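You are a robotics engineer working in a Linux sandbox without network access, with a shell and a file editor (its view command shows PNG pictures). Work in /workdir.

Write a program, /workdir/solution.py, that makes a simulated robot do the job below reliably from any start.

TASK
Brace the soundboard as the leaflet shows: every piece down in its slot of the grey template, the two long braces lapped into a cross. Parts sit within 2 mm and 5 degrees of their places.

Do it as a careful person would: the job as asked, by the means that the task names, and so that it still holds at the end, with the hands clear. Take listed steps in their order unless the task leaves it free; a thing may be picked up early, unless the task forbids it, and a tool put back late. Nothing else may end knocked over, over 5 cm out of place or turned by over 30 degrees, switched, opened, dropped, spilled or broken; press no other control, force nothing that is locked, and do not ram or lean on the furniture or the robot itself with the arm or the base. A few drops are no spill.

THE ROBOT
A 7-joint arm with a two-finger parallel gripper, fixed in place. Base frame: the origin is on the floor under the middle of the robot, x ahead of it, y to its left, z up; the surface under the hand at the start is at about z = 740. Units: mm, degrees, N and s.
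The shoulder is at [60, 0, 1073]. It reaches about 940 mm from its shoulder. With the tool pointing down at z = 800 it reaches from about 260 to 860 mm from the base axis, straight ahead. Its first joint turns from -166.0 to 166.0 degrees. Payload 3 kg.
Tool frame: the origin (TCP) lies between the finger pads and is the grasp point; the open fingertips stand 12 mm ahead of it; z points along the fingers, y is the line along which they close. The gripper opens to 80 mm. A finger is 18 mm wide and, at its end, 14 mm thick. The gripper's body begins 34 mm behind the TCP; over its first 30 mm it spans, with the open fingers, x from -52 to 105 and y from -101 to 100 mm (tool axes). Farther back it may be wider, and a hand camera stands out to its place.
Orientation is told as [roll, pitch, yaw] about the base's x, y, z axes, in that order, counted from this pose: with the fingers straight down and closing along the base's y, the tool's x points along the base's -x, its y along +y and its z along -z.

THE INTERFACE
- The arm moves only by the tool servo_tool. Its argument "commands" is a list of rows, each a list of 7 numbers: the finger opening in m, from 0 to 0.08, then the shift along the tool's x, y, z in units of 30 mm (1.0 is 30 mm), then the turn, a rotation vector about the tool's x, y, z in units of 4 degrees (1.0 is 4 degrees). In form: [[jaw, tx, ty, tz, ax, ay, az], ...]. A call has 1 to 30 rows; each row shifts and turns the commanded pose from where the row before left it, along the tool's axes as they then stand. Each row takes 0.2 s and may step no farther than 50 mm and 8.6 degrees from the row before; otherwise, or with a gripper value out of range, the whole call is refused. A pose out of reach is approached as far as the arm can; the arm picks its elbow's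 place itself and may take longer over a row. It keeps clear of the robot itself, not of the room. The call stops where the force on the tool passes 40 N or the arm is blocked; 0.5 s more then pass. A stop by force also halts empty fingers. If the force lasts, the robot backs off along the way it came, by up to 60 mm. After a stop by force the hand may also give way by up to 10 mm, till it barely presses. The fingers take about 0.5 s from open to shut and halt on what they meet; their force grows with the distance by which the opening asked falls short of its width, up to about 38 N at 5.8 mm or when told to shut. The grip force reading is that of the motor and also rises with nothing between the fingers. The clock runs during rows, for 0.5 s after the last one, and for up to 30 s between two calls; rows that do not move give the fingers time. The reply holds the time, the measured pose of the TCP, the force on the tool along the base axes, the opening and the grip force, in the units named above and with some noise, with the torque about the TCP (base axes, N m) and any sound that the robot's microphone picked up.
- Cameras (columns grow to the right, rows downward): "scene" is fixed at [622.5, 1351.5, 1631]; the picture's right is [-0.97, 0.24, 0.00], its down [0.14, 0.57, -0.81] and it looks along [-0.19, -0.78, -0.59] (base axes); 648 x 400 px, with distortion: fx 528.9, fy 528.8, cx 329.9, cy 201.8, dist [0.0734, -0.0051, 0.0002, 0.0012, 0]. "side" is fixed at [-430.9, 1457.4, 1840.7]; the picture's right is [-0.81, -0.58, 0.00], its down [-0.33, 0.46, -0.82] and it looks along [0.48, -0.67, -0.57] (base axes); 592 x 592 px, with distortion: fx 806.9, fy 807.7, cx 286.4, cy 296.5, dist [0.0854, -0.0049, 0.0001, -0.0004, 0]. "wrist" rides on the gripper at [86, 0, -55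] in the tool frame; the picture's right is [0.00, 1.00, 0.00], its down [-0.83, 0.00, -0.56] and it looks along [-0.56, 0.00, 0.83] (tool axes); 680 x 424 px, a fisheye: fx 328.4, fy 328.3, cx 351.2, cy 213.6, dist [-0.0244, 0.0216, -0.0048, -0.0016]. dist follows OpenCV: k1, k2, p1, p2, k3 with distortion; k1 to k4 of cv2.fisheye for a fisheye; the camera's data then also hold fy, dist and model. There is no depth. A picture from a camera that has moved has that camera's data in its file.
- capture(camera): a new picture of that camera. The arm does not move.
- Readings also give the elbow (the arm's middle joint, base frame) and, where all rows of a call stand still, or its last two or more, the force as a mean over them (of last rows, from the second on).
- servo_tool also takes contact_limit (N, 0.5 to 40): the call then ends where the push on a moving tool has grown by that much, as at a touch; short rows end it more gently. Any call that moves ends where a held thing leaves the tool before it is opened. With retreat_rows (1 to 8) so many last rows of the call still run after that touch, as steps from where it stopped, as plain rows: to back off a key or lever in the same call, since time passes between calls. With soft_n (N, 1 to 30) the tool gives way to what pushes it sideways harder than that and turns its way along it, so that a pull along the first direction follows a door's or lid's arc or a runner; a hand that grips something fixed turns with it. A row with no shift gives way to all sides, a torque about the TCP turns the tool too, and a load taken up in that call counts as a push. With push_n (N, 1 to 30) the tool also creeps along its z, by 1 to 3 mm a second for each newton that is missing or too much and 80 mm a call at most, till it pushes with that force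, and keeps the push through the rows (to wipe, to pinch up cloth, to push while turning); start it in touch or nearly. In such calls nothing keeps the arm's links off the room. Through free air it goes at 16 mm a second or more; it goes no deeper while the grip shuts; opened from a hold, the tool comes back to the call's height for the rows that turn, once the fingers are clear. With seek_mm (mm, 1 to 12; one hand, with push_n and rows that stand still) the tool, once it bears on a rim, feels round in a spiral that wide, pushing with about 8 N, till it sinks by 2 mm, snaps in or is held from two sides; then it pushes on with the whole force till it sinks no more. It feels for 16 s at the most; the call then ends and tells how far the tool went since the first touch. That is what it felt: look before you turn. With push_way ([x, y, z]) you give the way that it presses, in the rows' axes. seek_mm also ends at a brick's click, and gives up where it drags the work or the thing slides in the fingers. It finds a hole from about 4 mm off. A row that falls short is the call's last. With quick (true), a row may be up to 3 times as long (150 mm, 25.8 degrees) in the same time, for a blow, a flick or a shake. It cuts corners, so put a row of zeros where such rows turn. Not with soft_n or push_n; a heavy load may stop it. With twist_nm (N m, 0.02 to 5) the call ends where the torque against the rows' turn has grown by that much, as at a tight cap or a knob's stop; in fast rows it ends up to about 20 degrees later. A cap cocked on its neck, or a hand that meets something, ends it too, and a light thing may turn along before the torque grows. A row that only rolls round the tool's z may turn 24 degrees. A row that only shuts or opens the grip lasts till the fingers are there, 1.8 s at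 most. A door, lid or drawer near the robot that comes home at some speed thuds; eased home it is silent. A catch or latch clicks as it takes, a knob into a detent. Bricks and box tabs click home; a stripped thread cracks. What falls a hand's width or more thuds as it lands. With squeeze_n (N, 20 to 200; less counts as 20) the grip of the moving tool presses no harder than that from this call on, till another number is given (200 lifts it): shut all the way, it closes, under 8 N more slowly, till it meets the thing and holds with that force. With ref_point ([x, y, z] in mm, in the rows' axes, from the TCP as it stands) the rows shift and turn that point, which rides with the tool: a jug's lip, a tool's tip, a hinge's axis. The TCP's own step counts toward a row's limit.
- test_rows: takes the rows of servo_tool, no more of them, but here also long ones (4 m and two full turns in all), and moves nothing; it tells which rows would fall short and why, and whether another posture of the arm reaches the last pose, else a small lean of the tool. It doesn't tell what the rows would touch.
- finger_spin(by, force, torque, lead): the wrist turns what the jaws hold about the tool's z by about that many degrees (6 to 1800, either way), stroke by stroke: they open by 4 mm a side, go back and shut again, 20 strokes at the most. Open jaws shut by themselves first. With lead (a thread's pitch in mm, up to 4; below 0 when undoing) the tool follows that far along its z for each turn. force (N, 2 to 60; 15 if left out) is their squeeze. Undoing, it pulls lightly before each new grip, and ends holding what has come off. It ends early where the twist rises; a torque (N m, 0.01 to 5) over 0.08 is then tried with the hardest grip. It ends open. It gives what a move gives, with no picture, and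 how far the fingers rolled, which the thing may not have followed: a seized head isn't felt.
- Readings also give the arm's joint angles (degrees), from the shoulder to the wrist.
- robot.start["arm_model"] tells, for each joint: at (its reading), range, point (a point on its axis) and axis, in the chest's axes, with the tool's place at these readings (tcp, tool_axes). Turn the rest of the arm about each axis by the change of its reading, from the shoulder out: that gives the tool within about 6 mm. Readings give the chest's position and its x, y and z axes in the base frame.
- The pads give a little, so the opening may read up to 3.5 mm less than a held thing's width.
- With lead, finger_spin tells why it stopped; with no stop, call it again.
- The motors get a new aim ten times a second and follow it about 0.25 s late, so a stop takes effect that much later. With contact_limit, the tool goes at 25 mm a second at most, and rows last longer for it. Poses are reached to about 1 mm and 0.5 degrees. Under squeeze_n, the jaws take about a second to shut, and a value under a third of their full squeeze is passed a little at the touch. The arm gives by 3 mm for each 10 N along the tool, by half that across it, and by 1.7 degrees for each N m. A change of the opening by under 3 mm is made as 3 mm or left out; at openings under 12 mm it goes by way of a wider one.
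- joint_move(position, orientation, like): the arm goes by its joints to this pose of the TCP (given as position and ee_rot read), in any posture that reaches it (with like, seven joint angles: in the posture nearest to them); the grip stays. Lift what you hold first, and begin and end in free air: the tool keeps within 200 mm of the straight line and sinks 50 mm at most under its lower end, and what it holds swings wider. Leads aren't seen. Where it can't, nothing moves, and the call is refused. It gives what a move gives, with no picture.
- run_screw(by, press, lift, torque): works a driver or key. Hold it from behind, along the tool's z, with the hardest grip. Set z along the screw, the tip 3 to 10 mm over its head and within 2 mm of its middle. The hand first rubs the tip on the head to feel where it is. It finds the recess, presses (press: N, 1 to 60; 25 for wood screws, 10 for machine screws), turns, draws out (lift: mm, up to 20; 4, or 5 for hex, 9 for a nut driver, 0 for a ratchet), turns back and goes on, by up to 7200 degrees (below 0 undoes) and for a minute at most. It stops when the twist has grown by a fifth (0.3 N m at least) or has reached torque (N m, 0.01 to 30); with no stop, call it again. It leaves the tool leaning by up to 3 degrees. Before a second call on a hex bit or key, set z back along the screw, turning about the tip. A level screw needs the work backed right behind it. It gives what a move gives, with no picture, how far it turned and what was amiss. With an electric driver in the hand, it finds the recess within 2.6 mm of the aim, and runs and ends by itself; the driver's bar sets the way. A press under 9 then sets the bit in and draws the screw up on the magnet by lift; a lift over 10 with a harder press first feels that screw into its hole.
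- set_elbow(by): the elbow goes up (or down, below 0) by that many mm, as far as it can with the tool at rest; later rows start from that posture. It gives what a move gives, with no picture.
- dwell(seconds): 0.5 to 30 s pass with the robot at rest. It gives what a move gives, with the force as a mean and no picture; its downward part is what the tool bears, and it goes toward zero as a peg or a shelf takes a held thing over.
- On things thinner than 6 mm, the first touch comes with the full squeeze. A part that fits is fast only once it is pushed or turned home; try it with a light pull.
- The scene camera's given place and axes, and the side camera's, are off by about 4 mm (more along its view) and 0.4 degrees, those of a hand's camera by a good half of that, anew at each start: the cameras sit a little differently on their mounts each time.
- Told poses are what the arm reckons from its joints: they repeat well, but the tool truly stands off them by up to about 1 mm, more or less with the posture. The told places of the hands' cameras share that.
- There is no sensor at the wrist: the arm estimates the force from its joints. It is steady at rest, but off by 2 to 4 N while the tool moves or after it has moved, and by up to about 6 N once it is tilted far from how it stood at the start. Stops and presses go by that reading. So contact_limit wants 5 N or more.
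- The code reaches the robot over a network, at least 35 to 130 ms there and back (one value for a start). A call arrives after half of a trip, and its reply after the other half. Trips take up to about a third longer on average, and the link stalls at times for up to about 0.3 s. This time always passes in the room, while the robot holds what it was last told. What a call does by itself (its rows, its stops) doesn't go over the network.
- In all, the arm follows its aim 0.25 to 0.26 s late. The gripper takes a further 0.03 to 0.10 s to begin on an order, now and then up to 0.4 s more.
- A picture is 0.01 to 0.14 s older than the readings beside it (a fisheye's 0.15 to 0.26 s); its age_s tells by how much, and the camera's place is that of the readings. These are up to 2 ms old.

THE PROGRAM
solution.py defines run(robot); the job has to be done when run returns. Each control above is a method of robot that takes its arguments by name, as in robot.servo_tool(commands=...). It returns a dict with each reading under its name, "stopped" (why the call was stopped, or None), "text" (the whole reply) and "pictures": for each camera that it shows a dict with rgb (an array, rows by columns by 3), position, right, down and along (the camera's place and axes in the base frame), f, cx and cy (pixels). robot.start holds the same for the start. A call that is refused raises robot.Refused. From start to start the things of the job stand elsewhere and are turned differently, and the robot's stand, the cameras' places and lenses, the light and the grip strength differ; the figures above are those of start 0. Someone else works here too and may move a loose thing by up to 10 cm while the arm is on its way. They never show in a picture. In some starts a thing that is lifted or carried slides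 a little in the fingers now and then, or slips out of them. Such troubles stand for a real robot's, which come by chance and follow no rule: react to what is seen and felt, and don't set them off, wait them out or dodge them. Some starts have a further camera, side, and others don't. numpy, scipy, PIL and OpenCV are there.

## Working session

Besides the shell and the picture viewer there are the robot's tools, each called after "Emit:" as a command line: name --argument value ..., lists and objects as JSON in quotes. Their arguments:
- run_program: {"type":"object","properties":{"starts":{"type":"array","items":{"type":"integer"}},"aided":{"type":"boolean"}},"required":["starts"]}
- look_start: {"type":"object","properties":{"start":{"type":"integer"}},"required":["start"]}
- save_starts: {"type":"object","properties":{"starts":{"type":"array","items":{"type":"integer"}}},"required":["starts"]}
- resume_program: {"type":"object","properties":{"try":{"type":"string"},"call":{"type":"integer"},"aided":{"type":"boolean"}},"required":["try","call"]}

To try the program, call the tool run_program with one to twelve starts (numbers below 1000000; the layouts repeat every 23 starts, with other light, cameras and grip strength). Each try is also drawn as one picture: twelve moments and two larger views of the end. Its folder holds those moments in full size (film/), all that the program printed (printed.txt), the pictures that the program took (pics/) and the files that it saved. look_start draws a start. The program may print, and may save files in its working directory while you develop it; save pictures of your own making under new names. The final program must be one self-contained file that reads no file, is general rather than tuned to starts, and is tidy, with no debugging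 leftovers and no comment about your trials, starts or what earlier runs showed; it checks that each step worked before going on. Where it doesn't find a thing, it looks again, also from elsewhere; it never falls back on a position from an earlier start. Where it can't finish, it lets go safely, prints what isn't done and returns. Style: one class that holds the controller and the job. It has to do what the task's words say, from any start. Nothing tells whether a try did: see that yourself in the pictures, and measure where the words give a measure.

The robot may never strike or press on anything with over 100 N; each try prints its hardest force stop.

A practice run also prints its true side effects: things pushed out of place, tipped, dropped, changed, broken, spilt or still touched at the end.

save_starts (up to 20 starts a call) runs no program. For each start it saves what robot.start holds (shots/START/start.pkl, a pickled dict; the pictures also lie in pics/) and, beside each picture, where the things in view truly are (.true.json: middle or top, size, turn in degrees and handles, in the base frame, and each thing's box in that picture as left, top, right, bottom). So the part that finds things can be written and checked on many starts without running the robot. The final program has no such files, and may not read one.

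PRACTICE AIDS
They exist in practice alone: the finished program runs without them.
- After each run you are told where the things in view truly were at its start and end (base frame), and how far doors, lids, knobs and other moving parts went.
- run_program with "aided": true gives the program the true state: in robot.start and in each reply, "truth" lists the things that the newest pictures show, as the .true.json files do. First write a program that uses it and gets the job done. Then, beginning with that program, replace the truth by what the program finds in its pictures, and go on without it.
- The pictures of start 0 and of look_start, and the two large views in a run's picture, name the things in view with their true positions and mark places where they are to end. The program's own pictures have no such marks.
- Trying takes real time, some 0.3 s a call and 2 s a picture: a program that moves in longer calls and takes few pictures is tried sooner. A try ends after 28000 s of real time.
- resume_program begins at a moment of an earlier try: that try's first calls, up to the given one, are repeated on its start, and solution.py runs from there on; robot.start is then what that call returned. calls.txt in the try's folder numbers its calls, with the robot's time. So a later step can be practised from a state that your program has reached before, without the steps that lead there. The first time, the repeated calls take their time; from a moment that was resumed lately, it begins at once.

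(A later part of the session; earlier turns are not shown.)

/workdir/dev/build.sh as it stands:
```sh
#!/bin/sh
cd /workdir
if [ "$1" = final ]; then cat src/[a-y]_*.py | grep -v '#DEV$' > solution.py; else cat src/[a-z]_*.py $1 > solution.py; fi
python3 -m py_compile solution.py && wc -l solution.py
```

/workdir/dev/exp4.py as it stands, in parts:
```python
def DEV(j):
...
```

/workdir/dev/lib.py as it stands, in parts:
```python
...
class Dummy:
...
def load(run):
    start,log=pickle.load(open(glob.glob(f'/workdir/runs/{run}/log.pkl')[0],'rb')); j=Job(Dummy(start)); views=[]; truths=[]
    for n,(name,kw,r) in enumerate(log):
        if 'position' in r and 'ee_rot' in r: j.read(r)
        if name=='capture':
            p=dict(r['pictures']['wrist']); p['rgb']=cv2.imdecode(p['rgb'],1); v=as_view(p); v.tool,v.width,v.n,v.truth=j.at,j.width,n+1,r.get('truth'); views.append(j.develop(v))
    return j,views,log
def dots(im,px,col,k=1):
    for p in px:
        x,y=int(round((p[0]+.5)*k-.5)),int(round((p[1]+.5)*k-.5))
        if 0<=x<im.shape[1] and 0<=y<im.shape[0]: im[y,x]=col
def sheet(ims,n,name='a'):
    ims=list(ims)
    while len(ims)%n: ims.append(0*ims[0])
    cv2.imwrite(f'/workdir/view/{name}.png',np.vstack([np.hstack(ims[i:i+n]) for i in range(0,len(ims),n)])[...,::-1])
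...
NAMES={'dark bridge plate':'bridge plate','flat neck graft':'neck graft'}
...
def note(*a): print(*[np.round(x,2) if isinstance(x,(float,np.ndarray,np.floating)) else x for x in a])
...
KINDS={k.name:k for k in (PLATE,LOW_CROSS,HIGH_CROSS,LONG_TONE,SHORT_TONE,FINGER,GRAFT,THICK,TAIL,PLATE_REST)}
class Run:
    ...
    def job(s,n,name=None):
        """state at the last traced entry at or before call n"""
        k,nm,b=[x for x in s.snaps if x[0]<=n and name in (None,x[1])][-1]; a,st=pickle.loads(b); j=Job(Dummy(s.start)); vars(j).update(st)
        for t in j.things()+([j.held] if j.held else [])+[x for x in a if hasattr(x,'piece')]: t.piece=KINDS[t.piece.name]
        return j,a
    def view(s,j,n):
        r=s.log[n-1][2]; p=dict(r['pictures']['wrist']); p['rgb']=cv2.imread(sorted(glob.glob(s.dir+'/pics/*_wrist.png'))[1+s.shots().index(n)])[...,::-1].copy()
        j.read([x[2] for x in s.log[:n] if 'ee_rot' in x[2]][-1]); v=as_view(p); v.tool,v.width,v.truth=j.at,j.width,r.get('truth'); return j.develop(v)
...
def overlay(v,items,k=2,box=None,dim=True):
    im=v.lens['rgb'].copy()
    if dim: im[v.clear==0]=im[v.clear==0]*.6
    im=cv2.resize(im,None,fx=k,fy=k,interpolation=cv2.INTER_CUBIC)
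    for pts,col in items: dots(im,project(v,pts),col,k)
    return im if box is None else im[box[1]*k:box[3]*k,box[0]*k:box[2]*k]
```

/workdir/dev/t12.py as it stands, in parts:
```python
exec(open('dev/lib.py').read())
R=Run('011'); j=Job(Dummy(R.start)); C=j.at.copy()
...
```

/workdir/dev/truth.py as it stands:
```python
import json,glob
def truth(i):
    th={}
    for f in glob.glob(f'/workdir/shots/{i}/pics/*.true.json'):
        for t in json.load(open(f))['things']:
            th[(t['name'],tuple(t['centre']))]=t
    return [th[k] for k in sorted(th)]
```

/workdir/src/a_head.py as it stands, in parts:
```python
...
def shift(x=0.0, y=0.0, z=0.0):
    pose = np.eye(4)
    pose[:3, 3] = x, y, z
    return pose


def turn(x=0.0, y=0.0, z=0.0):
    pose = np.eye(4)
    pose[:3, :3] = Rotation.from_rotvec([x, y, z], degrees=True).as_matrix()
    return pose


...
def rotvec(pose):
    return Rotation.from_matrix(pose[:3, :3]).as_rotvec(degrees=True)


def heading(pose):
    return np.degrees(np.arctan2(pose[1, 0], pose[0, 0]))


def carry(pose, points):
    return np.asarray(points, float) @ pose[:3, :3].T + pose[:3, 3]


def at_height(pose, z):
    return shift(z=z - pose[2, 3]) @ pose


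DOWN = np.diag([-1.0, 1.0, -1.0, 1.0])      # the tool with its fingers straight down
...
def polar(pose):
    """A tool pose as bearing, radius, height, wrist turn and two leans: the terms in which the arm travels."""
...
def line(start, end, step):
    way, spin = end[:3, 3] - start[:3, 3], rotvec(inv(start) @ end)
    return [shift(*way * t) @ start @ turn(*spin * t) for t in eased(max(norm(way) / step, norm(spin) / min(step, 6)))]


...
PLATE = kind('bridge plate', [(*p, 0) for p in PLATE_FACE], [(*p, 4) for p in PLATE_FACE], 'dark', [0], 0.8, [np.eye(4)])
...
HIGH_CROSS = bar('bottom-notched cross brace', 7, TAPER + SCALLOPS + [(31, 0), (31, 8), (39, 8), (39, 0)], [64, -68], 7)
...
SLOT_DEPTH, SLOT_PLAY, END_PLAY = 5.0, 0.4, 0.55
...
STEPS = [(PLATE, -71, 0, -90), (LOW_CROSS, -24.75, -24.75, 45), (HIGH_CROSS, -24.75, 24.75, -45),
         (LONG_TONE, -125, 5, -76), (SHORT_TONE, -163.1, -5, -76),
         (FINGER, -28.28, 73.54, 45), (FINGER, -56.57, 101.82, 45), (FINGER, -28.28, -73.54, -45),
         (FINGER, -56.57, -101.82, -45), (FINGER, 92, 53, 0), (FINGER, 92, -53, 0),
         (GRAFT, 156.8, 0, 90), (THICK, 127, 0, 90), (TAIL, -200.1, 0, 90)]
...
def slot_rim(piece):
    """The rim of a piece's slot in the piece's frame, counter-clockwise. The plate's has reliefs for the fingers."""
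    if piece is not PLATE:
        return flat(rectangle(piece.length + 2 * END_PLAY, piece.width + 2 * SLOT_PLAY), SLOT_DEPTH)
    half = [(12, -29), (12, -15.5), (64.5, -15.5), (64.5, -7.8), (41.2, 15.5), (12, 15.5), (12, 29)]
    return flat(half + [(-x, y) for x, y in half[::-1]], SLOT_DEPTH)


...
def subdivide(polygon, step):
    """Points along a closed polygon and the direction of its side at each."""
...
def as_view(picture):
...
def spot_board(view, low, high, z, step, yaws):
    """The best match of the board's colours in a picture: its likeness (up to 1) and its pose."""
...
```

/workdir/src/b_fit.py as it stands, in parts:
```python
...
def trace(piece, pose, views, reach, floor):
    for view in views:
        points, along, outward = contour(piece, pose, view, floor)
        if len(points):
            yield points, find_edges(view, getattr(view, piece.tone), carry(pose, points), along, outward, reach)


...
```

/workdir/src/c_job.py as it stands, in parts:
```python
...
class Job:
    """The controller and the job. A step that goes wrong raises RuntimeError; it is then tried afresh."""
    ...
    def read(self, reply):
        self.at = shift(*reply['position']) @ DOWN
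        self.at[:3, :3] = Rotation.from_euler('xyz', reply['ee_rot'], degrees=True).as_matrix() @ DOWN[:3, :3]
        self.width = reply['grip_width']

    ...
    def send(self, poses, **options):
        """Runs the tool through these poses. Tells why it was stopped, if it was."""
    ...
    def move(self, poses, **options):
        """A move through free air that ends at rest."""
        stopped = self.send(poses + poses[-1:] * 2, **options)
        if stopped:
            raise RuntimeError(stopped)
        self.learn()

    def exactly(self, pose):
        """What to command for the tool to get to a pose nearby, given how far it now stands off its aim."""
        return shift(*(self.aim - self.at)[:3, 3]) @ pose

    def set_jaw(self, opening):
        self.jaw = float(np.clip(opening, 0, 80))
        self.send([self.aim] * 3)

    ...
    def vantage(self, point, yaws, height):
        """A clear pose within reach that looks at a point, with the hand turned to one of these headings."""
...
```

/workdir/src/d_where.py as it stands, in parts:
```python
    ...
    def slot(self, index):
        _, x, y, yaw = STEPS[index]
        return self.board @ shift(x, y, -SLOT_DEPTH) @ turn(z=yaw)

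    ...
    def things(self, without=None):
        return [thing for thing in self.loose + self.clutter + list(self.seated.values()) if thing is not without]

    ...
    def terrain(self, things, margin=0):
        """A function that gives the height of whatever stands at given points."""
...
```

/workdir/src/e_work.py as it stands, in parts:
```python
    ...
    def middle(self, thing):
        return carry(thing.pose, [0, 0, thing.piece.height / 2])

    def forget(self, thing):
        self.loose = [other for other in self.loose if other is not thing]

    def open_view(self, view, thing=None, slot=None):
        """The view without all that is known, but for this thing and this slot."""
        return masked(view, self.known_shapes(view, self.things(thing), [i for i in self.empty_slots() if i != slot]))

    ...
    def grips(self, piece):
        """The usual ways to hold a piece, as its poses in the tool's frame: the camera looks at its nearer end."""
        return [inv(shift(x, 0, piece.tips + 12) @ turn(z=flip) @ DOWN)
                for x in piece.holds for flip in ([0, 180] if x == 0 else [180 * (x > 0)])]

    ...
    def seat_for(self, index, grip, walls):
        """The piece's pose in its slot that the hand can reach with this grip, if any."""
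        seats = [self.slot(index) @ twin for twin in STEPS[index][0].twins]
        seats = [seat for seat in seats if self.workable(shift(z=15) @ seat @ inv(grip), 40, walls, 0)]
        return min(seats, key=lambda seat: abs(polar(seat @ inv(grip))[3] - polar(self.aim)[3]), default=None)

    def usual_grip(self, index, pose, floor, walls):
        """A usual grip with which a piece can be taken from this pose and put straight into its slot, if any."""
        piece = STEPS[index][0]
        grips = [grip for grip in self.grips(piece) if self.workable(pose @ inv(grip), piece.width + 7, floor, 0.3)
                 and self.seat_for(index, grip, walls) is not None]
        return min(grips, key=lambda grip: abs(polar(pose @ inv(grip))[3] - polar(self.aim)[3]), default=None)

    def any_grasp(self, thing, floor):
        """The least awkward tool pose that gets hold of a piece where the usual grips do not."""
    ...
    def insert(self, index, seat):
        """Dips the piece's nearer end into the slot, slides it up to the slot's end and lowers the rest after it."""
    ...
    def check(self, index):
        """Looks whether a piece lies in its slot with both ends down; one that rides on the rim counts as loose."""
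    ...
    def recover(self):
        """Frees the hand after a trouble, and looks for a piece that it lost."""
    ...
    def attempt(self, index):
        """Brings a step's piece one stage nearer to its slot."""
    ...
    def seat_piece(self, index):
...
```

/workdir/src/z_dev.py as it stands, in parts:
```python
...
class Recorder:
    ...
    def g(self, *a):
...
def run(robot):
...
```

```bash
cd /workdir && cat > dev/ed.py <<'EOF'
def ed(name,*pairs):
    import glob
    p=glob.glob(f'/workdir/src/{name}_*.py')[0]; s=open(p).read()
    for a,b in zip(pairs[::2],pairs[1::2]):
        if isinstance(a,tuple):
            i=s.index(a[0]); k=s.index(a[1],i+1); s=s[:i]+b+s[k:]
        else:
            assert s.count(a)==1,(s.count(a),a); s=s.replace(a,b)
    open(p,'w').write(s)
EOF
cd dev && python3 - <<'EOF'
from ed import ed
ed('a',"'dark', [0], 0.8,","'dark', [23, -23], 1.7,","[(50, 0), (50, 8)], [0], 4.3)","[(50, 0), (50, 8)], [0], 4.0)","(9, 12)], [0], 6.2)","(9, 12)], [0], 6.5)")
ed('c',('    def exactly','    def set_jaw'),'''    def trim(self, goal, point, slack):
        """The arm makes small moves only roughly: aims anew until a point of the tool is within slack of its goal."""
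        for count in range(16):
            error = carry(inv(goal) @ self.at, point) - point
            if (abs(error) < np.multiply(slack, 1 + count / 12)).all():
                break
            wander = 0.7 * np.multiply(slack, np.sin(count * np.array([2.1, 1.3, 2.9])))
            self.send([self.aim @ shift(*(wander - 0.8 * error))] * 3)
        note('   trim', count, error, rotvec(inv(goal) @ self.at))  #DEV

''',
'''        height = self.at[2, 3] - 12
''','''        self.send([shift(z=-1.5) @ self.aim] * 3)
        height = self.at[2, 3] - 12
        note('   probe', height, REC.log[-1][2]['force'])  #DEV
''')
ed('e','self.move(line(self.aim, self.exactly(tool @ shift(z=-piece.height - 3)), 12))','self.move(line(self.aim, tool @ shift(z=-piece.height - 3), 12))',
"if self.send(line(self.aim, self.exactly(tool), 3) + [self.exactly(tool)], contact_limit=9):","if self.send(line(self.aim, tool, 3) + [tool], contact_limit=9):",
"        self.set_jaw(0)\n","        self.trim(tool, np.zeros(3), (1.2, 0.7, 0.3 if piece.tips < SLOT_DEPTH else 0.6))\n        self.set_jaw(0)\n",
"self.exactly(shift(z=-2) @ tool)","shift(z=-2) @ tool",
"at_height(self.aim, self.at[2, 3]), 2)","at_height(self.aim, self.at[2, 3] + 0.7), 2)",
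('    def insert(','    def check('),'''    def insert(self, index, seat):
        """Dips the piece's nearer end into the slot, slides it up to the slot's end and lowers the rest after it.

        The lapped brace has no play lengthwise and goes straight down. Tells whether the piece went in.
        """
        piece = self.held.piece
        lapped = piece is HIGH_CROSS
        toe = np.sign(self.grip[0, 0]) * piece.length / 2
        give = 0 if lapped else np.sign(toe)
        tilt = np.sign(toe) * max(np.degrees(3.5 / piece.length), 1.0 if lapped else 1.3, 4 * (piece is PLATE))
        bottom = max(0, SLOT_DEPTH + 12 - self.grip[2, 3])          # the fingertips may meet the template first
        above = SLOT_DEPTH + 2 + 3 * lapped
        guide = carry(self.grip, (LAP + (toe - LAP) / 3 if lapped else toe, 0, 0))

        def tool(x, y, z, tilted):
            return seat @ shift(x + toe, y, z) @ turn(y=tilt * tilted) @ shift(-toe) @ inv(self.grip)

        self.move(line(self.aim, tool(0, 0, 21, 0), 8))
        tries = [(0, 0), (0, 0.5), (0, -0.5), (0.7, 0), (-0.7, 0), (0, 0), (0.7, 0.5), (-0.7, -0.5), (0.7, -0.5), (-0.7, 0.5),
                 (0, 1.0), (0, -1.0), (1.4, 0), (-1.4, 0)]
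        for x, y in tries:
            start = tool(x - 1.4 * give, y, above, 1)
            self.move(line(self.aim, start, 5))
            self.trim(start, guide, (0.22 if lapped else 0.6, 0.17, 0.7))
            offset = shift(*(self.aim - start)[:3, 3])
            stages = [self.aim] + [offset @ stage for stage in (
                tool(x - 1.4 * give, y, 2, 1), tool(x + 0.9 * give, y, 2, 1), tool(x + 0.9 * give, y, bottom, 0),
                tool(x + 0.3 * give, y, bottom - 1.5, 0))]
            self.send([pose for a, b in zip(stages, stages[1:]) for pose in line(a, b, 1.5)] + stages[-1:], contact_limit=14)
            height = carry(inv(seat) @ self.at, self.grip[:3, 3] * [0, 0, 1])[2]
            note('   tap', x, y, height - bottom, (inv(seat) @ self.at @ self.grip)[:2, 3], rotvec(inv(seat) @ self.at @ self.grip), REC.log[-1][2]['force'])  #DEV
            if height < bottom + 0.3 * (SLOT_DEPTH - bottom):
                return True
            self.move(line(self.aim, shift(z=above + 2 - height) @ self.aim, 4))
        return False

''')
ed('a',"SCALLOPS = [","LAP = 35.0\nSCALLOPS = [")
ed('e',('    def seat_piece','    def run('),'''    def seat_piece(self, index):
        trouble = f'the {STEPS[index][0].name} did not go into its slot'
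        for _ in range(10):
            try:
                if self.attempt(index):
                    return
            except RuntimeError as error:
                trouble = error
                self.recover()
        raise RuntimeError(trouble)

''')
EOF
cd .. && dev/build.sh
```

```text
1242 solution.py
```

Emit:
run_program --starts '[8]' --aided true

```text
start 8: the program ran to its end; ended at 445 s after 221 calls; force stops 0; side effects: none; picture: runs/012_start8/film.png
truly, at the start (base frame, mm): top-notched cross brace middle [682.0, 358.0, 748.0], turned -157.0 degrees; bottom-notched cross brace middle [342.0, -387.0, 748.0], turned -87.0 degrees; thick cross bar middle [514.0, -307.0, 748.0], turned 164.0 degrees; long tone bar middle [396.0, 511.0, 747.0], turned -8.0 degrees; short tone bar middle [756.0, 500.0, 747.0], turned 125.0 degrees; finger brace middle [502.0, 358.0, 746.0], turned 82.0 degrees; finger brace middle [436.0, 435.0, 746.0], turned 118.0 degrees; finger brace middle [349.0, 346.0, 746.0], turned -100.0 degrees; finger brace middle [501.0, -484.0, 746.0], turned 175.0 degrees; finger brace middle [696.0, -412.0, 746.0], turned 54.0 degrees; finger brace middle [419.0, -398.0, 746.0], turned -152.0 degrees; flat neck graft middle [658.0, -232.0, 744.0], turned 165.0 degrees; tail block middle [427.0, 319.0, 755.0], turned -63.0 degrees; dark bridge plate middle [586.0, -400.0, 753.0], turned -75.0 degrees
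truly, at the end (base frame, mm): top-notched cross brace middle [480.0, 40.0, 763.0], turned -45.0 degrees; bottom-notched cross brace middle [530.0, 40.0, 763.0], turned -135.0 degrees; thick cross bar middle [514.0, -307.0, 748.0], turned 164.0 degrees; long tone bar middle [511.0, 140.0, 762.0], turned 14.0 degrees; short tone bar middle [756.0, 500.0, 747.0], turned 125.0 degrees; finger brace middle [502.0, 358.0, 746.0], turned 82.0 degrees; finger brace middle [436.0, 435.0, 746.0], turned 118.0 degrees; finger brace middle [349.0, 346.0, 746.0], turned -100.0 degrees; finger brace middle [501.0, -484.0, 746.0], turned 175.0 degrees; finger brace middle [696.0, -412.0, 746.0], turned 54.0 degrees; finger brace middle [419.0, -398.0, 746.0], turned -152.0 degrees; flat neck graft middle [658.0, -232.0, 744.0], turned 165.0 degrees; tail block middle [427.0, 319.0, 755.0], turned -63.0 degrees; dark bridge plate middle [505.0, 86.0, 757.0], turned -90.0 degrees; ruler middle [910.0, 480.0, 741.0], turned -78.0 degrees
Not finished: the short tone bar lies where the hand cannot take it. Not in their slots: short tone bar, finger brace, finger brace, finger brace, finger brace, finger brace, finger brace, neck graft, thick cross bar, tail block
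calls 221 cpu 26 seated 4
```

```bash
cd /workdir; sed 's/  */ /g; s/\[ /[/g' runs/012_start8/trace.txt | cut -c1-150 | head -120
```

```text
32 stop: stopped in row 11: the force on the tool changed by as much as was asked; the commanded po z=772.5 w=0.0 [-1.3, 0.9, -0.3]
33 probe 760.5 [-1.3, 0.7, 1.5]
34 feel_template -> 760.5
34 find_pieces . . 720 -> None
34 missing []
34 get_bearings -> None
36 side bridge plate(585.9 -399.7 750.9 -165.0)0.90
36 inspect bridge plate(585.9 -399.7 750.9 -165.0)0.77 -> .
38 along [-0.57 0.46 0.18] -0.01 0.93
41 trim 0 [0.16 -0.28 0.14] [-0.06 -0.24 -0.07]
43 pick bridge plate(586.6 -400.0 751.1 -165.0)0.77 (563.7 -405.5 764.6 -165.0) . -> None
46 in hand [0.62 0.29 0.38] [-0. -0.21 -0.32] 0.84
46 grip [-22.84 -0.34 13.65] slot [0.12 -0.15 0.13] -0.0 0.94
46 aim_at_slot 0 (505.0 86.3 755.5 -180.0) -> (504.9 86.4 755.6 -180.0)
51 trim 3 [-0.47 -0.17 0. ] [-0.15 0.06 -0.11]
52 tap 0 0 -0.22 [0.08 0.29] [0.08 -0.06 -0.1 ] [0.5, 0.8, 0.7]
52 insert 0 (504.9 86.4 755.6 -180.0) -> True
57 ends [-0.03 0.95] [-0.16 0.13] 0.78
57 check 0 -> True
59 side top-notched cross brace(681.1 357.9 741.1 -156.5)0.88
59 inspect top-notched cross brace(681.1 357.9 741.1 -156.5)0.80 -> .
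61 along [-0.44 0.72 0.89] 0.04 0.66
65 trim 1 [-0.01 0.05 -0.14] [-0.19 0.07 0.21]
67 pick top-notched cross brace(681.8 357.4 742.0 -156.5)0.80 (743.5 385.1 760.1 23.5) . -> None
70 in hand [-0.65 0.58 0.35] [0. 0.73 0.5 ] 0.95
70 grip [-67.77 0.51 19.05] slot [-0.64 -0.78 -0.19] -0.54 0.77
70 aim_at_slot 1 (480.3 40.0 755.5 -45.0) -> (479.3 39.9 755.3 -45.5)
73 trim 1 [-0.09 0.18 0.02] [-0. 0.13 0.15]
74 tap 0 0 0.64 [-0.23 -0.45] [0.02 -0.07 -0.05] [0.5, 0.1, 5.5]
74 insert 1 (479.3 39.9 755.3 -45.5) -> True
79 ends [0.04 -0.06] [-0.68 -0.43] 0.96
79 check 1 -> True
81 side bottom-notched cross brace(342.3 -386.4 741.0 -86.8)0.87
81 inspect bottom-notched cross brace(342.3 -386.4 741.0 -86.8)0.74 -> .
83 along [0.26 0.36 -0.25] -0.06 0.61
87 trim 1 [-0.14 0.18 -0.43] [0.01 0.17 0.29]
89 pick bottom-notched cross brace(342.7 -386.6 740.8 -86.8)0.74 (346.0 -450.3 760.0 -86.8) . -> None
92 in hand [1.97 -0.45 -0.27] [0.03 -0.66 0.06] 0.66
92 aim_at_slot 2 (529.8 40.0 755.5 -135.0) -> None
94 stop: stopped in row 15: the force on the tool changed by as much as was asked; the commanded po z=764.7 w=5.9 [0.1, 0.6, -1.8]
97 lay_down (587.7 -281.8 740.5 165.0) -> None
99 side bottom-notched cross brace(585.6 -280.8 741.3 165.2)0.87
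99 inspect bottom-notched cross brace(585.6 -280.8 741.3 165.2)0.74 -> .
101 along [-0.28 0.09 0.59] 0.15 0.74
104 trim 0 [-0.37 0.39 -0.14] [0.02 -0.11 0.09]
106 pick bottom-notched cross brace(585.8 -280.9 741.9 165.4)0.74 (523.7 -264.3 760.3 165.2) . -> None
108 in hand [0.67 -0.58 -0.39] [-0.02 -1.77 0.11] 0.65
108 aim_at_slot 2 (529.8 40.0 755.5 -135.0) -> None
111 stop: stopped in row 17: the force on the tool changed by as much as was asked; the commanded po z=761.7 w=6.2 [-1.2, -0.1, -2.2]
114 lay_down (588.0 414.2 740.5 -120.0) -> None
116 side bottom-notched cross brace(588.4 414.6 741.2 -119.8)0.84
116 inspect bottom-notched cross brace(588.4 414.6 741.2 -119.8)0.74 -> .
118 along [-0.14 0.65 0.69] -0.18 0.62
121 trim 0 [0.15 -0.04 -0.27] [-0.03 -0.02 0.23]
123 pick bottom-notched cross brace(589.0 414.4 741.9 -120.0)0.74 (556.5 359.1 760.2 -119.8) . -> None
126 in hand [0.96 -0.52 -0.28] [-0.02 -1.98 0.19] 0.61
126 aim_at_slot 2 (529.8 40.0 755.5 -135.0) -> None
128 stop: stopped in row 16: the force on the tool changed by as much as was asked; the commanded po z=761.1 w=6.2 [1.2, 0.8, -2.0]
131 lay_down (587.4 -281.9 740.5 165.0) -> None
133 side bottom-notched cross brace(587.3 -282.1 741.3 165.2)0.86
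133 inspect bottom-notched cross brace(587.3 -282.1 741.3 165.2)0.74 -> .
135 along [0.14 -0.27 0.59] 0.26 0.73
138 trim 0 [0.01 0.08 -0.1 ] [0.02 -0.13 0.22]
140 pick bottom-notched cross brace(587.3 -281.8 741.9 165.4)0.74 (525.5 -265.6 760.3 165.2) . -> None
142 in hand [0.15 -0.27 0.2 ] [0. -0.7 -0.09] 0.66
142 grip [-64.1 0.2 19.15] slot [0.25 -0.2 0.15] 0.01 0.58
142 aim_at_slot 2 (529.8 40.0 755.5 -135.0) -> (529.5 40.0 755.6 -134.9)
153 trim 9 [0.22 -0.28 -0.33] [-0.02 0.39 0.17]
154 tap 0 0 0.86 [-0.41 0.61] [0.28 0.01 -0.17] [-1.7, 0.2, 4.9]
154 insert 2 (529.5 40.0 755.6 -134.9) -> True
159 ends [0.18 0.43] [0.15 0.01] 0.97
159 check 2 -> True
161 side long tone bar(395.8 512.1 741.1 172.1)0.91
161 inspect long tone bar(395.8 512.1 741.1 172.1)0.85 -> .
163 along [-0.28 1. 0.94] 0.23 0.67
166 trim 0 [-0.11 -0.36 -0.07] [-0.1 0.23 0.24]
168 pick long tone bar(395.9 511.1 742.0 172.3)0.85 (403.7 511.0 760.1 -7.9) . -> None
171 in hand [-0.62 0.17 1.12] [-0. 0.57 0.09] 0.98
171 grip [-7.68 0.19 19.03] slot [0.02 -0.03 0.02] 0.02 0.86
171 aim_at_slot 3 (509.9 140.3 755.5 -166.0) -> (509.9 140.3 755.5 -165.9)
174 trim 1 [0.31 -0.07 -0.52] [0.14 -0.13 -0.08]
175 tap 0 0 0.95 [-0.83 0.02] [-0.04 -0.13 0.08] [-1.8, -1.0, 3.9]
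175 insert 3 (509.9 140.3 755.5 -165.9) -> True
180 ends [2.16 -0.4 ] [0.8 0.43] 0.95
180 check 3 -> True
182 side short tone bar(755.9 500.0 741.2 125.2)0.83
182 inspect short tone bar(755.9 500.0 741.2 125.2)0.86 -> .
182 attempt TROUBLE the short tone bar lies where the hand cannot take it
184 recover -> None
186 side short tone bar(755.8 499.8 741.2 125.2)0.80
186 inspect short tone bar(755.8 499.8 741.2 125.2)0.86 -> .
186 attempt TROUBLE the short tone bar lies where the hand cannot take it
188 recover -> None
190 side short tone bar(755.8 500.0 741.3 125.1)0.85
190 inspect short tone bar(755.8 500.0 741.3 125.1)0.86 -> .
190 attempt TROUBLE the short tone bar lies where the hand cannot take it
192 recover -> None
194 side short tone bar(755.7 500.0 741.2 125.3)0.82
194 inspect short tone bar(755.7 500.0 741.2 125.3)0.86 -> .
194 attempt TROUBLE the short tone bar lies where the hand cannot take it
196 recover -> None
198 side short tone bar(755.6 500.0 741.2 125.0)0.81
198 inspect short tone bar(755.6 500.0 741.2 125.0)0.86 -> .
198 attempt TROUBLE the short tone bar lies where the hand cannot take it
200 recover -> None
202 side short tone bar(755.5 499.8 741.2 125.1)0.82
202 inspect short tone bar(755.5 499.8 741.2 125.1)0.86 -> .
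202 attempt TROUBLE the short tone bar lies where the hand cannot take it
204 recover -> None
206 side short tone bar(755.5 499.8 741.2 125.1)0.82
206 inspect short tone bar(755.5 499.8 741.2 125.1)0.86 -> .
206 attempt TROUBLE the short tone bar lies where the hand cannot take it
208 recover -> None
210 side short tone bar(755.5 499.9 741.3 125.1)0.83
210 inspect short tone bar(755.5 499.9 741.3 125.1)0.86 -> .
210 attempt TROUBLE the short tone bar lies where the hand cannot take it
212 recover -> None
214 side short tone bar(755.5 499.9 741.2 125.0)0.80
214 inspect short tone bar(755.5 499.9 741.2 125.0)0.86 -> .
214 attempt TROUBLE the short tone bar lies where the hand cannot take it
```

```bash
cd /workdir && cat > dev/t13.py <<'EOF'
exec(open('dev/lib.py').read())
R=Run(sys.argv[1]); ims=[]
for n in map(int,sys.argv[2].split(',')):
    j,a=R.job(n-1,'aim_at_slot'); v=R.view(j,n); P=v.tool@j.grip; o=j.open_view(v); pc=j.held.piece
    im=overlay(o,[(carry(P,pc.points),(0,255,0)),(carry(a[1],subdivide(slot_rim(pc),1)[0]),(255,0,255))],2)
    for p,e in trace(pc,P,[o],6,0): dots(im,e.pixels,(255,0,0),2); dots(im,e.pixels+.4,(255,0,0),2)
    ims.append(im[:,500:900])
sheet(ims,len(ims))
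EOF
python3 dev/t13.py 012 70,92,108,142
```

```text
(no output)
```

View /workdir/view/a.png

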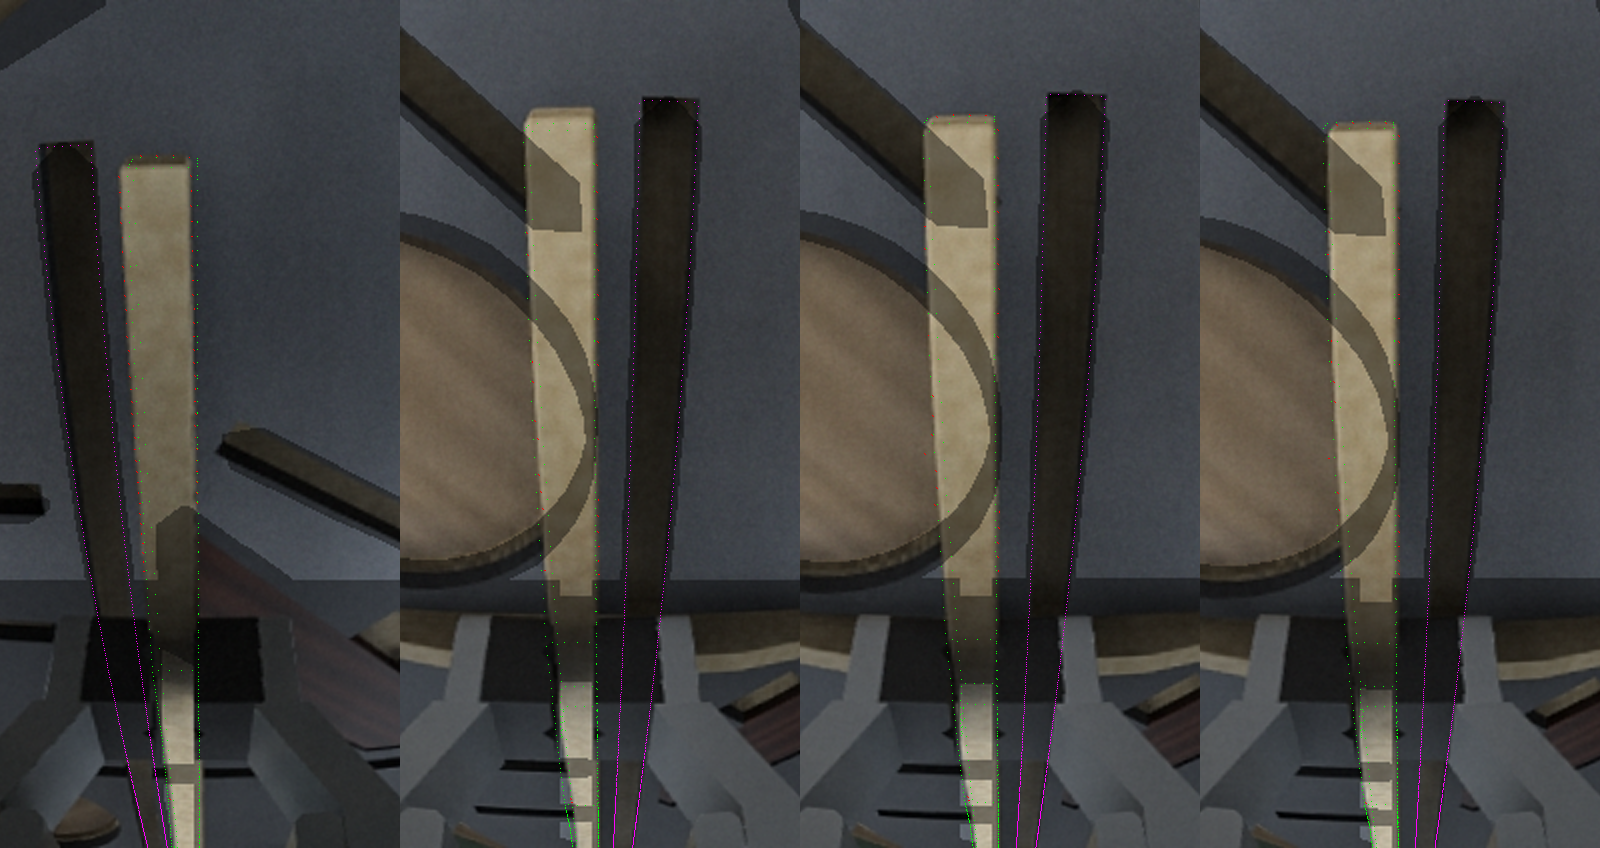

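```bash
cd /workdir && cat > dev/layouts.py <<'EOF'
exec(open('dev/lib.py').read()); exec(open('dev/truth.py').read())
out={}
for i in range(23):
    st=pickle.load(open(f'shots/{i}/start.pkl','rb')); vs=[as_view(p) for p in st['pictures'].values()]
    l,b=max((spot_board(v,(0,-600),(1000,700),760,4,(-90,-45)) for v in vs),key=lambda m:m[0]); T=truth(i)
    for k in (i+23,):
        if k<40: T=list({(t['name'],tuple(t['centre'])):t for t in T+truth(k)}.values())
    out[i]=(b,T); print(i,b[:2,3],round(heading(b)),len(T),end=' | ')
pickle.dump(out,open('dev/layouts.pkl','wb'))
EOF
python3 dev/layouts.py; cat >> dev/lib.py <<'EOF'
def layout(i):
    b,T=pickle.load(open('/workdir/dev/layouts.pkl','rb'))[i]; j=Job(Dummy(dict(position=[400,0,1000],ee_rot=[0,0,0],grip_width=80))); j.board=b
    for t in T:
        nm=NAMES.get(t['name'],t['name'])
        if 'leaflet' in nm: j.leaflet=shift(*t['centre'][:2],740)@turn(z=t['yaw'])@shift(y=-96)
        elif nm in KINDS: j.loose.append(SimpleNamespace(piece=KINDS[nm],pose=shift(*t['centre'][:2],t['foot_top_z'][0])@turn(z=t['yaw']-90*('plate' in nm))))
    return j
EOF
cat > dev/t14.py <<'EOF'
exec(open('dev/lib.py').read())
for i in range(23):
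    j=layout(i); walls=j.terrain([]); out=[]
    for idx,st in enumerate(STEPS):
        if all(j.seat_for(idx,g,walls) is None for g in j.grips(st[0])): out.append(f'NOSEAT {idx}')
        if j.vantage(j.slot(idx)[:3,3],[heading(j.slot(idx))+90,heading(j.slot(idx))-90],42+st[0].length/9) is None: out.append(f'NOCHECK {idx}')
    order=[s[0] for s in STEPS]
    for th in sorted(j.loose,key=lambda t:[p is t.piece for p in order].index(True)):
        idx=[p is th.piece for p in order].index(True); floor=j.terrain(j.things(th),1.5)
        if j.vantage(j.middle(th),[heading(th.pose)+90,heading(th.pose)-90],42+th.piece.length/9) is None: out.append('NOVIEW '+th.piece.name)
        if j.usual_grip(idx,th.pose,floor,walls) is None:
            r=polar(th.pose@DOWN)[1]
            try: g=inv(th.pose)@j.any_grasp(th,floor); p=polar(j.any_grasp(th,floor)); out.append('%s r%.0f x%.0f z%.1f lean(%.0f %.0f)'%(th.piece.name[:10],r,g[0,3],carry(g,(0,0,12))[2],*np.degrees(np.arcsin(g[:2,2]))))
            except RuntimeError: out.append('FAIL %s r%.0f'%(th.piece.name,r))
        j.forget(th)
    print(i,out)
EOF
python3 dev/t14.py
```

```text
0 [396. 208.] -90 14 | 1 [484. 296.] -45 14 | 2 [452. 260.] -45 15 | 3 [408. 368.] -45 20 | 4 [504. -84.] -90 18 | 5 [592. 260.] -45 19 | 6 [484. 296.] -45 16 | 7 [452. 264.] -45 17 | 8 [504.   8.] -90 16 | 9 [452. 328.] -45 18 | 10 [416. 296.] -45 15 | 11 [608.  16.] -90 14 | 12 [416. 364.] -45 18 | 13 [336. 372.] -45 20 | 14 [524. 260.] -45 16 | 15 [520. 192.] -45 20 | 16 [520. 260.] -45 14 | 17 [420. 292.] -45 14 | 18 [416. 300.] -45 14 | 19 [484. 296.] -45 14 | 20 [416. 292.] -45 14 | 21 [416. 296.] -45 15 | 22 [420. 360.] -45 15 | 0 []
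1 ['bottom-not r634 x-0 z1.2 lean(0 0)', 'finger bra r800 x0 z3.4 lean(0 -6)', 'finger bra r794 x1 z2.1 lean(-6 0)']
2 ['bottom-not r711 x126 z1.2 lean(0 0)', 'finger bra r345 x0 z7.8 lean(-0 15)']
3 ['bottom-not r573 x0 z1.2 lean(0 0)', 'short tone r801 x5 z11.2 lean(-24 3)', 'short tone r801 x21 z1.2 lean(0 0)', 'FAIL finger brace r355', 'finger bra r693 x6 z2.1 lean(6 0)', 'finger bra r629 x-7 z1.2 lean(0 0)', 'tail block r790 x-0 z2.5 lean(-0 -3)']
4 ['finger bra r557 x-1 z7.8 lean(-30 6)', 'finger bra r786 x7 z1.2 lean(0 0)', 'thick cros r687 x81 z4.0 lean(-18 0)', 'tail block r726 x4 z16.9 lean(-18 0)', 'tail block r726 x8 z24.6 lean(-6 0)']
5 ['FAIL bridge plate r861', 'bottom-not r730 x0 z1.2 lean(0 0)', 'long tone  r724 x-21 z1.2 lean(0 0)', 'long tone  r724 x-21 z1.2 lean(0 0)', 'short tone r815 x-43 z2.1 lean(6 0)', 'finger bra r763 x12 z5.9 lean(-24 3)', 'FAIL neck graft r854', 'FAIL neck graft r854', 'thick cros r801 x-28 z1.2 lean(0 0)', 'thick cros r801 x-28 z1.2 lean(0 0)', 'tail block r676 x-7 z1.2 lean(0 0)']
6 ['bridge pla r833 x29 z1.0 lean(-24 0)', 'bottom-not r618 x-0 z1.2 lean(0 0)', 'bottom-not r618 x0 z1.2 lean(0 0)', 'thick cros r871 x-72 z3.1 lean(12 -0)']
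7 ['bridge pla r797 x32 z1.0 lean(0 0)', 'finger bra r332 x0 z8.3 lean(-0 -18)']
8 ['FAIL short tone bar r857']
9 ['bridge pla r743 x0 z1.0 lean(0 0)', 'bottom-not r627 x-0 z1.2 lean(0 0)', 'short tone r714 x-7 z1.2 lean(0 0)', 'finger bra r553 x-7 z7.8 lean(-0 -15)']
10 ['bottom-not r587 x0 z1.2 lean(0 0)']
11 ['finger bra r787 x-7 z1.2 lean(0 0)']
12 ['bottom-not r576 x0 z1.2 lean(0 0)', 'long tone  r802 x-49 z1.2 lean(0 0)', 'long tone  r802 x-42 z1.2 lean(0 0)', 'neck graft r825 x-36 z2.1 lean(6 -0)', 'tail block r676 x-6 z25.7 lean(30 6)']
13 ['top-notche r557 x14 z13.2 lean(0 0)', 'bottom-not r495 x0 z1.2 lean(0 0)', 'short tone r838 x21 z6.6 lean(0 15)', 'finger bra r806 x-2 z3.1 lean(12 0)', 'finger bra r814 x2 z3.1 lean(-12 0)']
14 ['FAIL bridge plate r881', 'bottom-not r656 x-0 z1.2 lean(0 0)', 'long tone  r633 x63 z1.2 lean(0 0)', 'FAIL short tone bar r701', 'finger bra r789 x-1 z2.1 lean(6 -0)']
15 ['FAIL bridge plate r857', 'FAIL bridge plate r857', 'top-notche r464 x14 z13.2 lean(0 0)', 'bottom-not r644 x0 z1.2 lean(0 0)', 'FAIL finger brace r719', 'finger bra r704 x3 z4.0 lean(18 0)', 'FAIL finger brace r718', 'neck graft r804 x7 z4.0 lean(0 6)', 'neck graft r803 x0 z4.0 lean(0 6)']
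16 ['finger bra r805 x8 z2.1 lean(-6 0)', 'finger bra r793 x0 z2.3 lean(0 -3)', 'neck graft r804 x0 z4.0 lean(-0 -6)']
17 ['bottom-not r556 x0 z1.2 lean(0 0)']
18 ['bottom-not r553 x0 z1.2 lean(0 0)', 'FAIL finger brace r575']
19 ['FAIL bridge plate r861', 'bottom-not r639 x-0 z1.2 lean(0 0)', 'finger bra r790 x-1 z2.1 lean(6 -0)', 'tail block r792 x-14 z1.2 lean(0 0)']
20 ['bottom-not r668 x-0 z1.2 lean(0 0)', 'short tone r833 x-53 z4.0 lean(18 -0)', 'finger bra r797 x-1 z3.2 lean(6 -3)']
21 ['bottom-not r569 x0 z1.2 lean(0 0)', 'finger bra r769 x-7 z8.2 lean(0 0)']
22 ['finger bra r334 x-8 z8.1 lean(6 15)', 'finger bra r347 x-7 z1.2 lean(0 0)', 'thick cros r800 x-21 z1.2 lean(0 0)']
```

```bash
cd /workdir && python3 - <<'EOF'
p='dev/layouts.py'; s=open(p).read()
s=s.replace("T=list({(t['name'],tuple(t['centre'])):t for t in T+truth(k)}.values())","T=T+[t for t in truth(k) if not any(u['name']==t['name'] and norm(np.subtract(u['centre'],t['centre']))<25 for u in T)]").replace("; print(i,b[:2,3],round(heading(b)),len(T),end=' | ')","")
open(p,'w').write(s)
EOF
python3 dev/layouts.py; cat > dev/t15.py <<'EOF'
exec(open('dev/lib.py').read())
for i in range(23):
    j=layout(i); out=[]
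    for th in j.loose:
        b,r=polar(th.pose@DOWN)[:2]
        if r>790: out.append('%s r%.0f a%.0f'%(th.piece.name[:10],r,(heading(th.pose)-b+90)%180-90))
    print(i,len(j.loose),j.leaflet is not None,out)
j=layout(17); th=[t for t in j.loose if t.piece is HIGH_CROSS][0]
for g in j.grips(HIGH_CROSS): print(polar(th.pose@inv(g)),polar(j.slot(2)@inv(g)))
EOF
python3 dev/t15.py
```

```text
0 14 False []
1 14 False ['finger bra r800 a83', 'finger bra r794 a44']
2 14 True []
3 14 True ['short tone r801 a8']
4 14 True []
5 14 False ['bridge pla r861 a51', 'neck graft r854 a60', 'short tone r815 a-56', 'thick cros r801 a40']
6 14 False ['bridge pla r833 a58', 'thick cros r871 a35']
7 14 False ['bottom-not r823 a27', 'bridge pla r797 a39']
8 14 True ['short tone r857 a89']
9 14 False []
10 14 True []
11 14 False []
12 14 False ['neck graft r825 a-42', 'long tone  r802 a65']
13 14 True ['finger bra r806 a52', 'finger bra r814 a16', 'short tone r838 a74']
14 14 False ['bridge pla r881 a40']
15 14 True ['bridge pla r857 a71', 'neck graft r804 a89']
16 14 False ['finger bra r805 a-21', 'finger bra r793 a89', 'neck graft r804 a-82']
17 14 False []
18 14 False []
19 14 False ['bridge pla r861 a66', 'tail block r792 a45']
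20 14 False ['finger bra r797 a77', 'short tone r833 a59']
21 14 True []
22 14 False ['thick cros r800 a36']
[ 16.37 611.04 759.   208.63   0.     0.  ] [ 36.15 445.84 774.    53.85   0.     0.  ]
[  9.1  499.19 759.    35.9    0.     0.  ] [ 47.65 534.44 774.   222.35   0.     0.  ]
```

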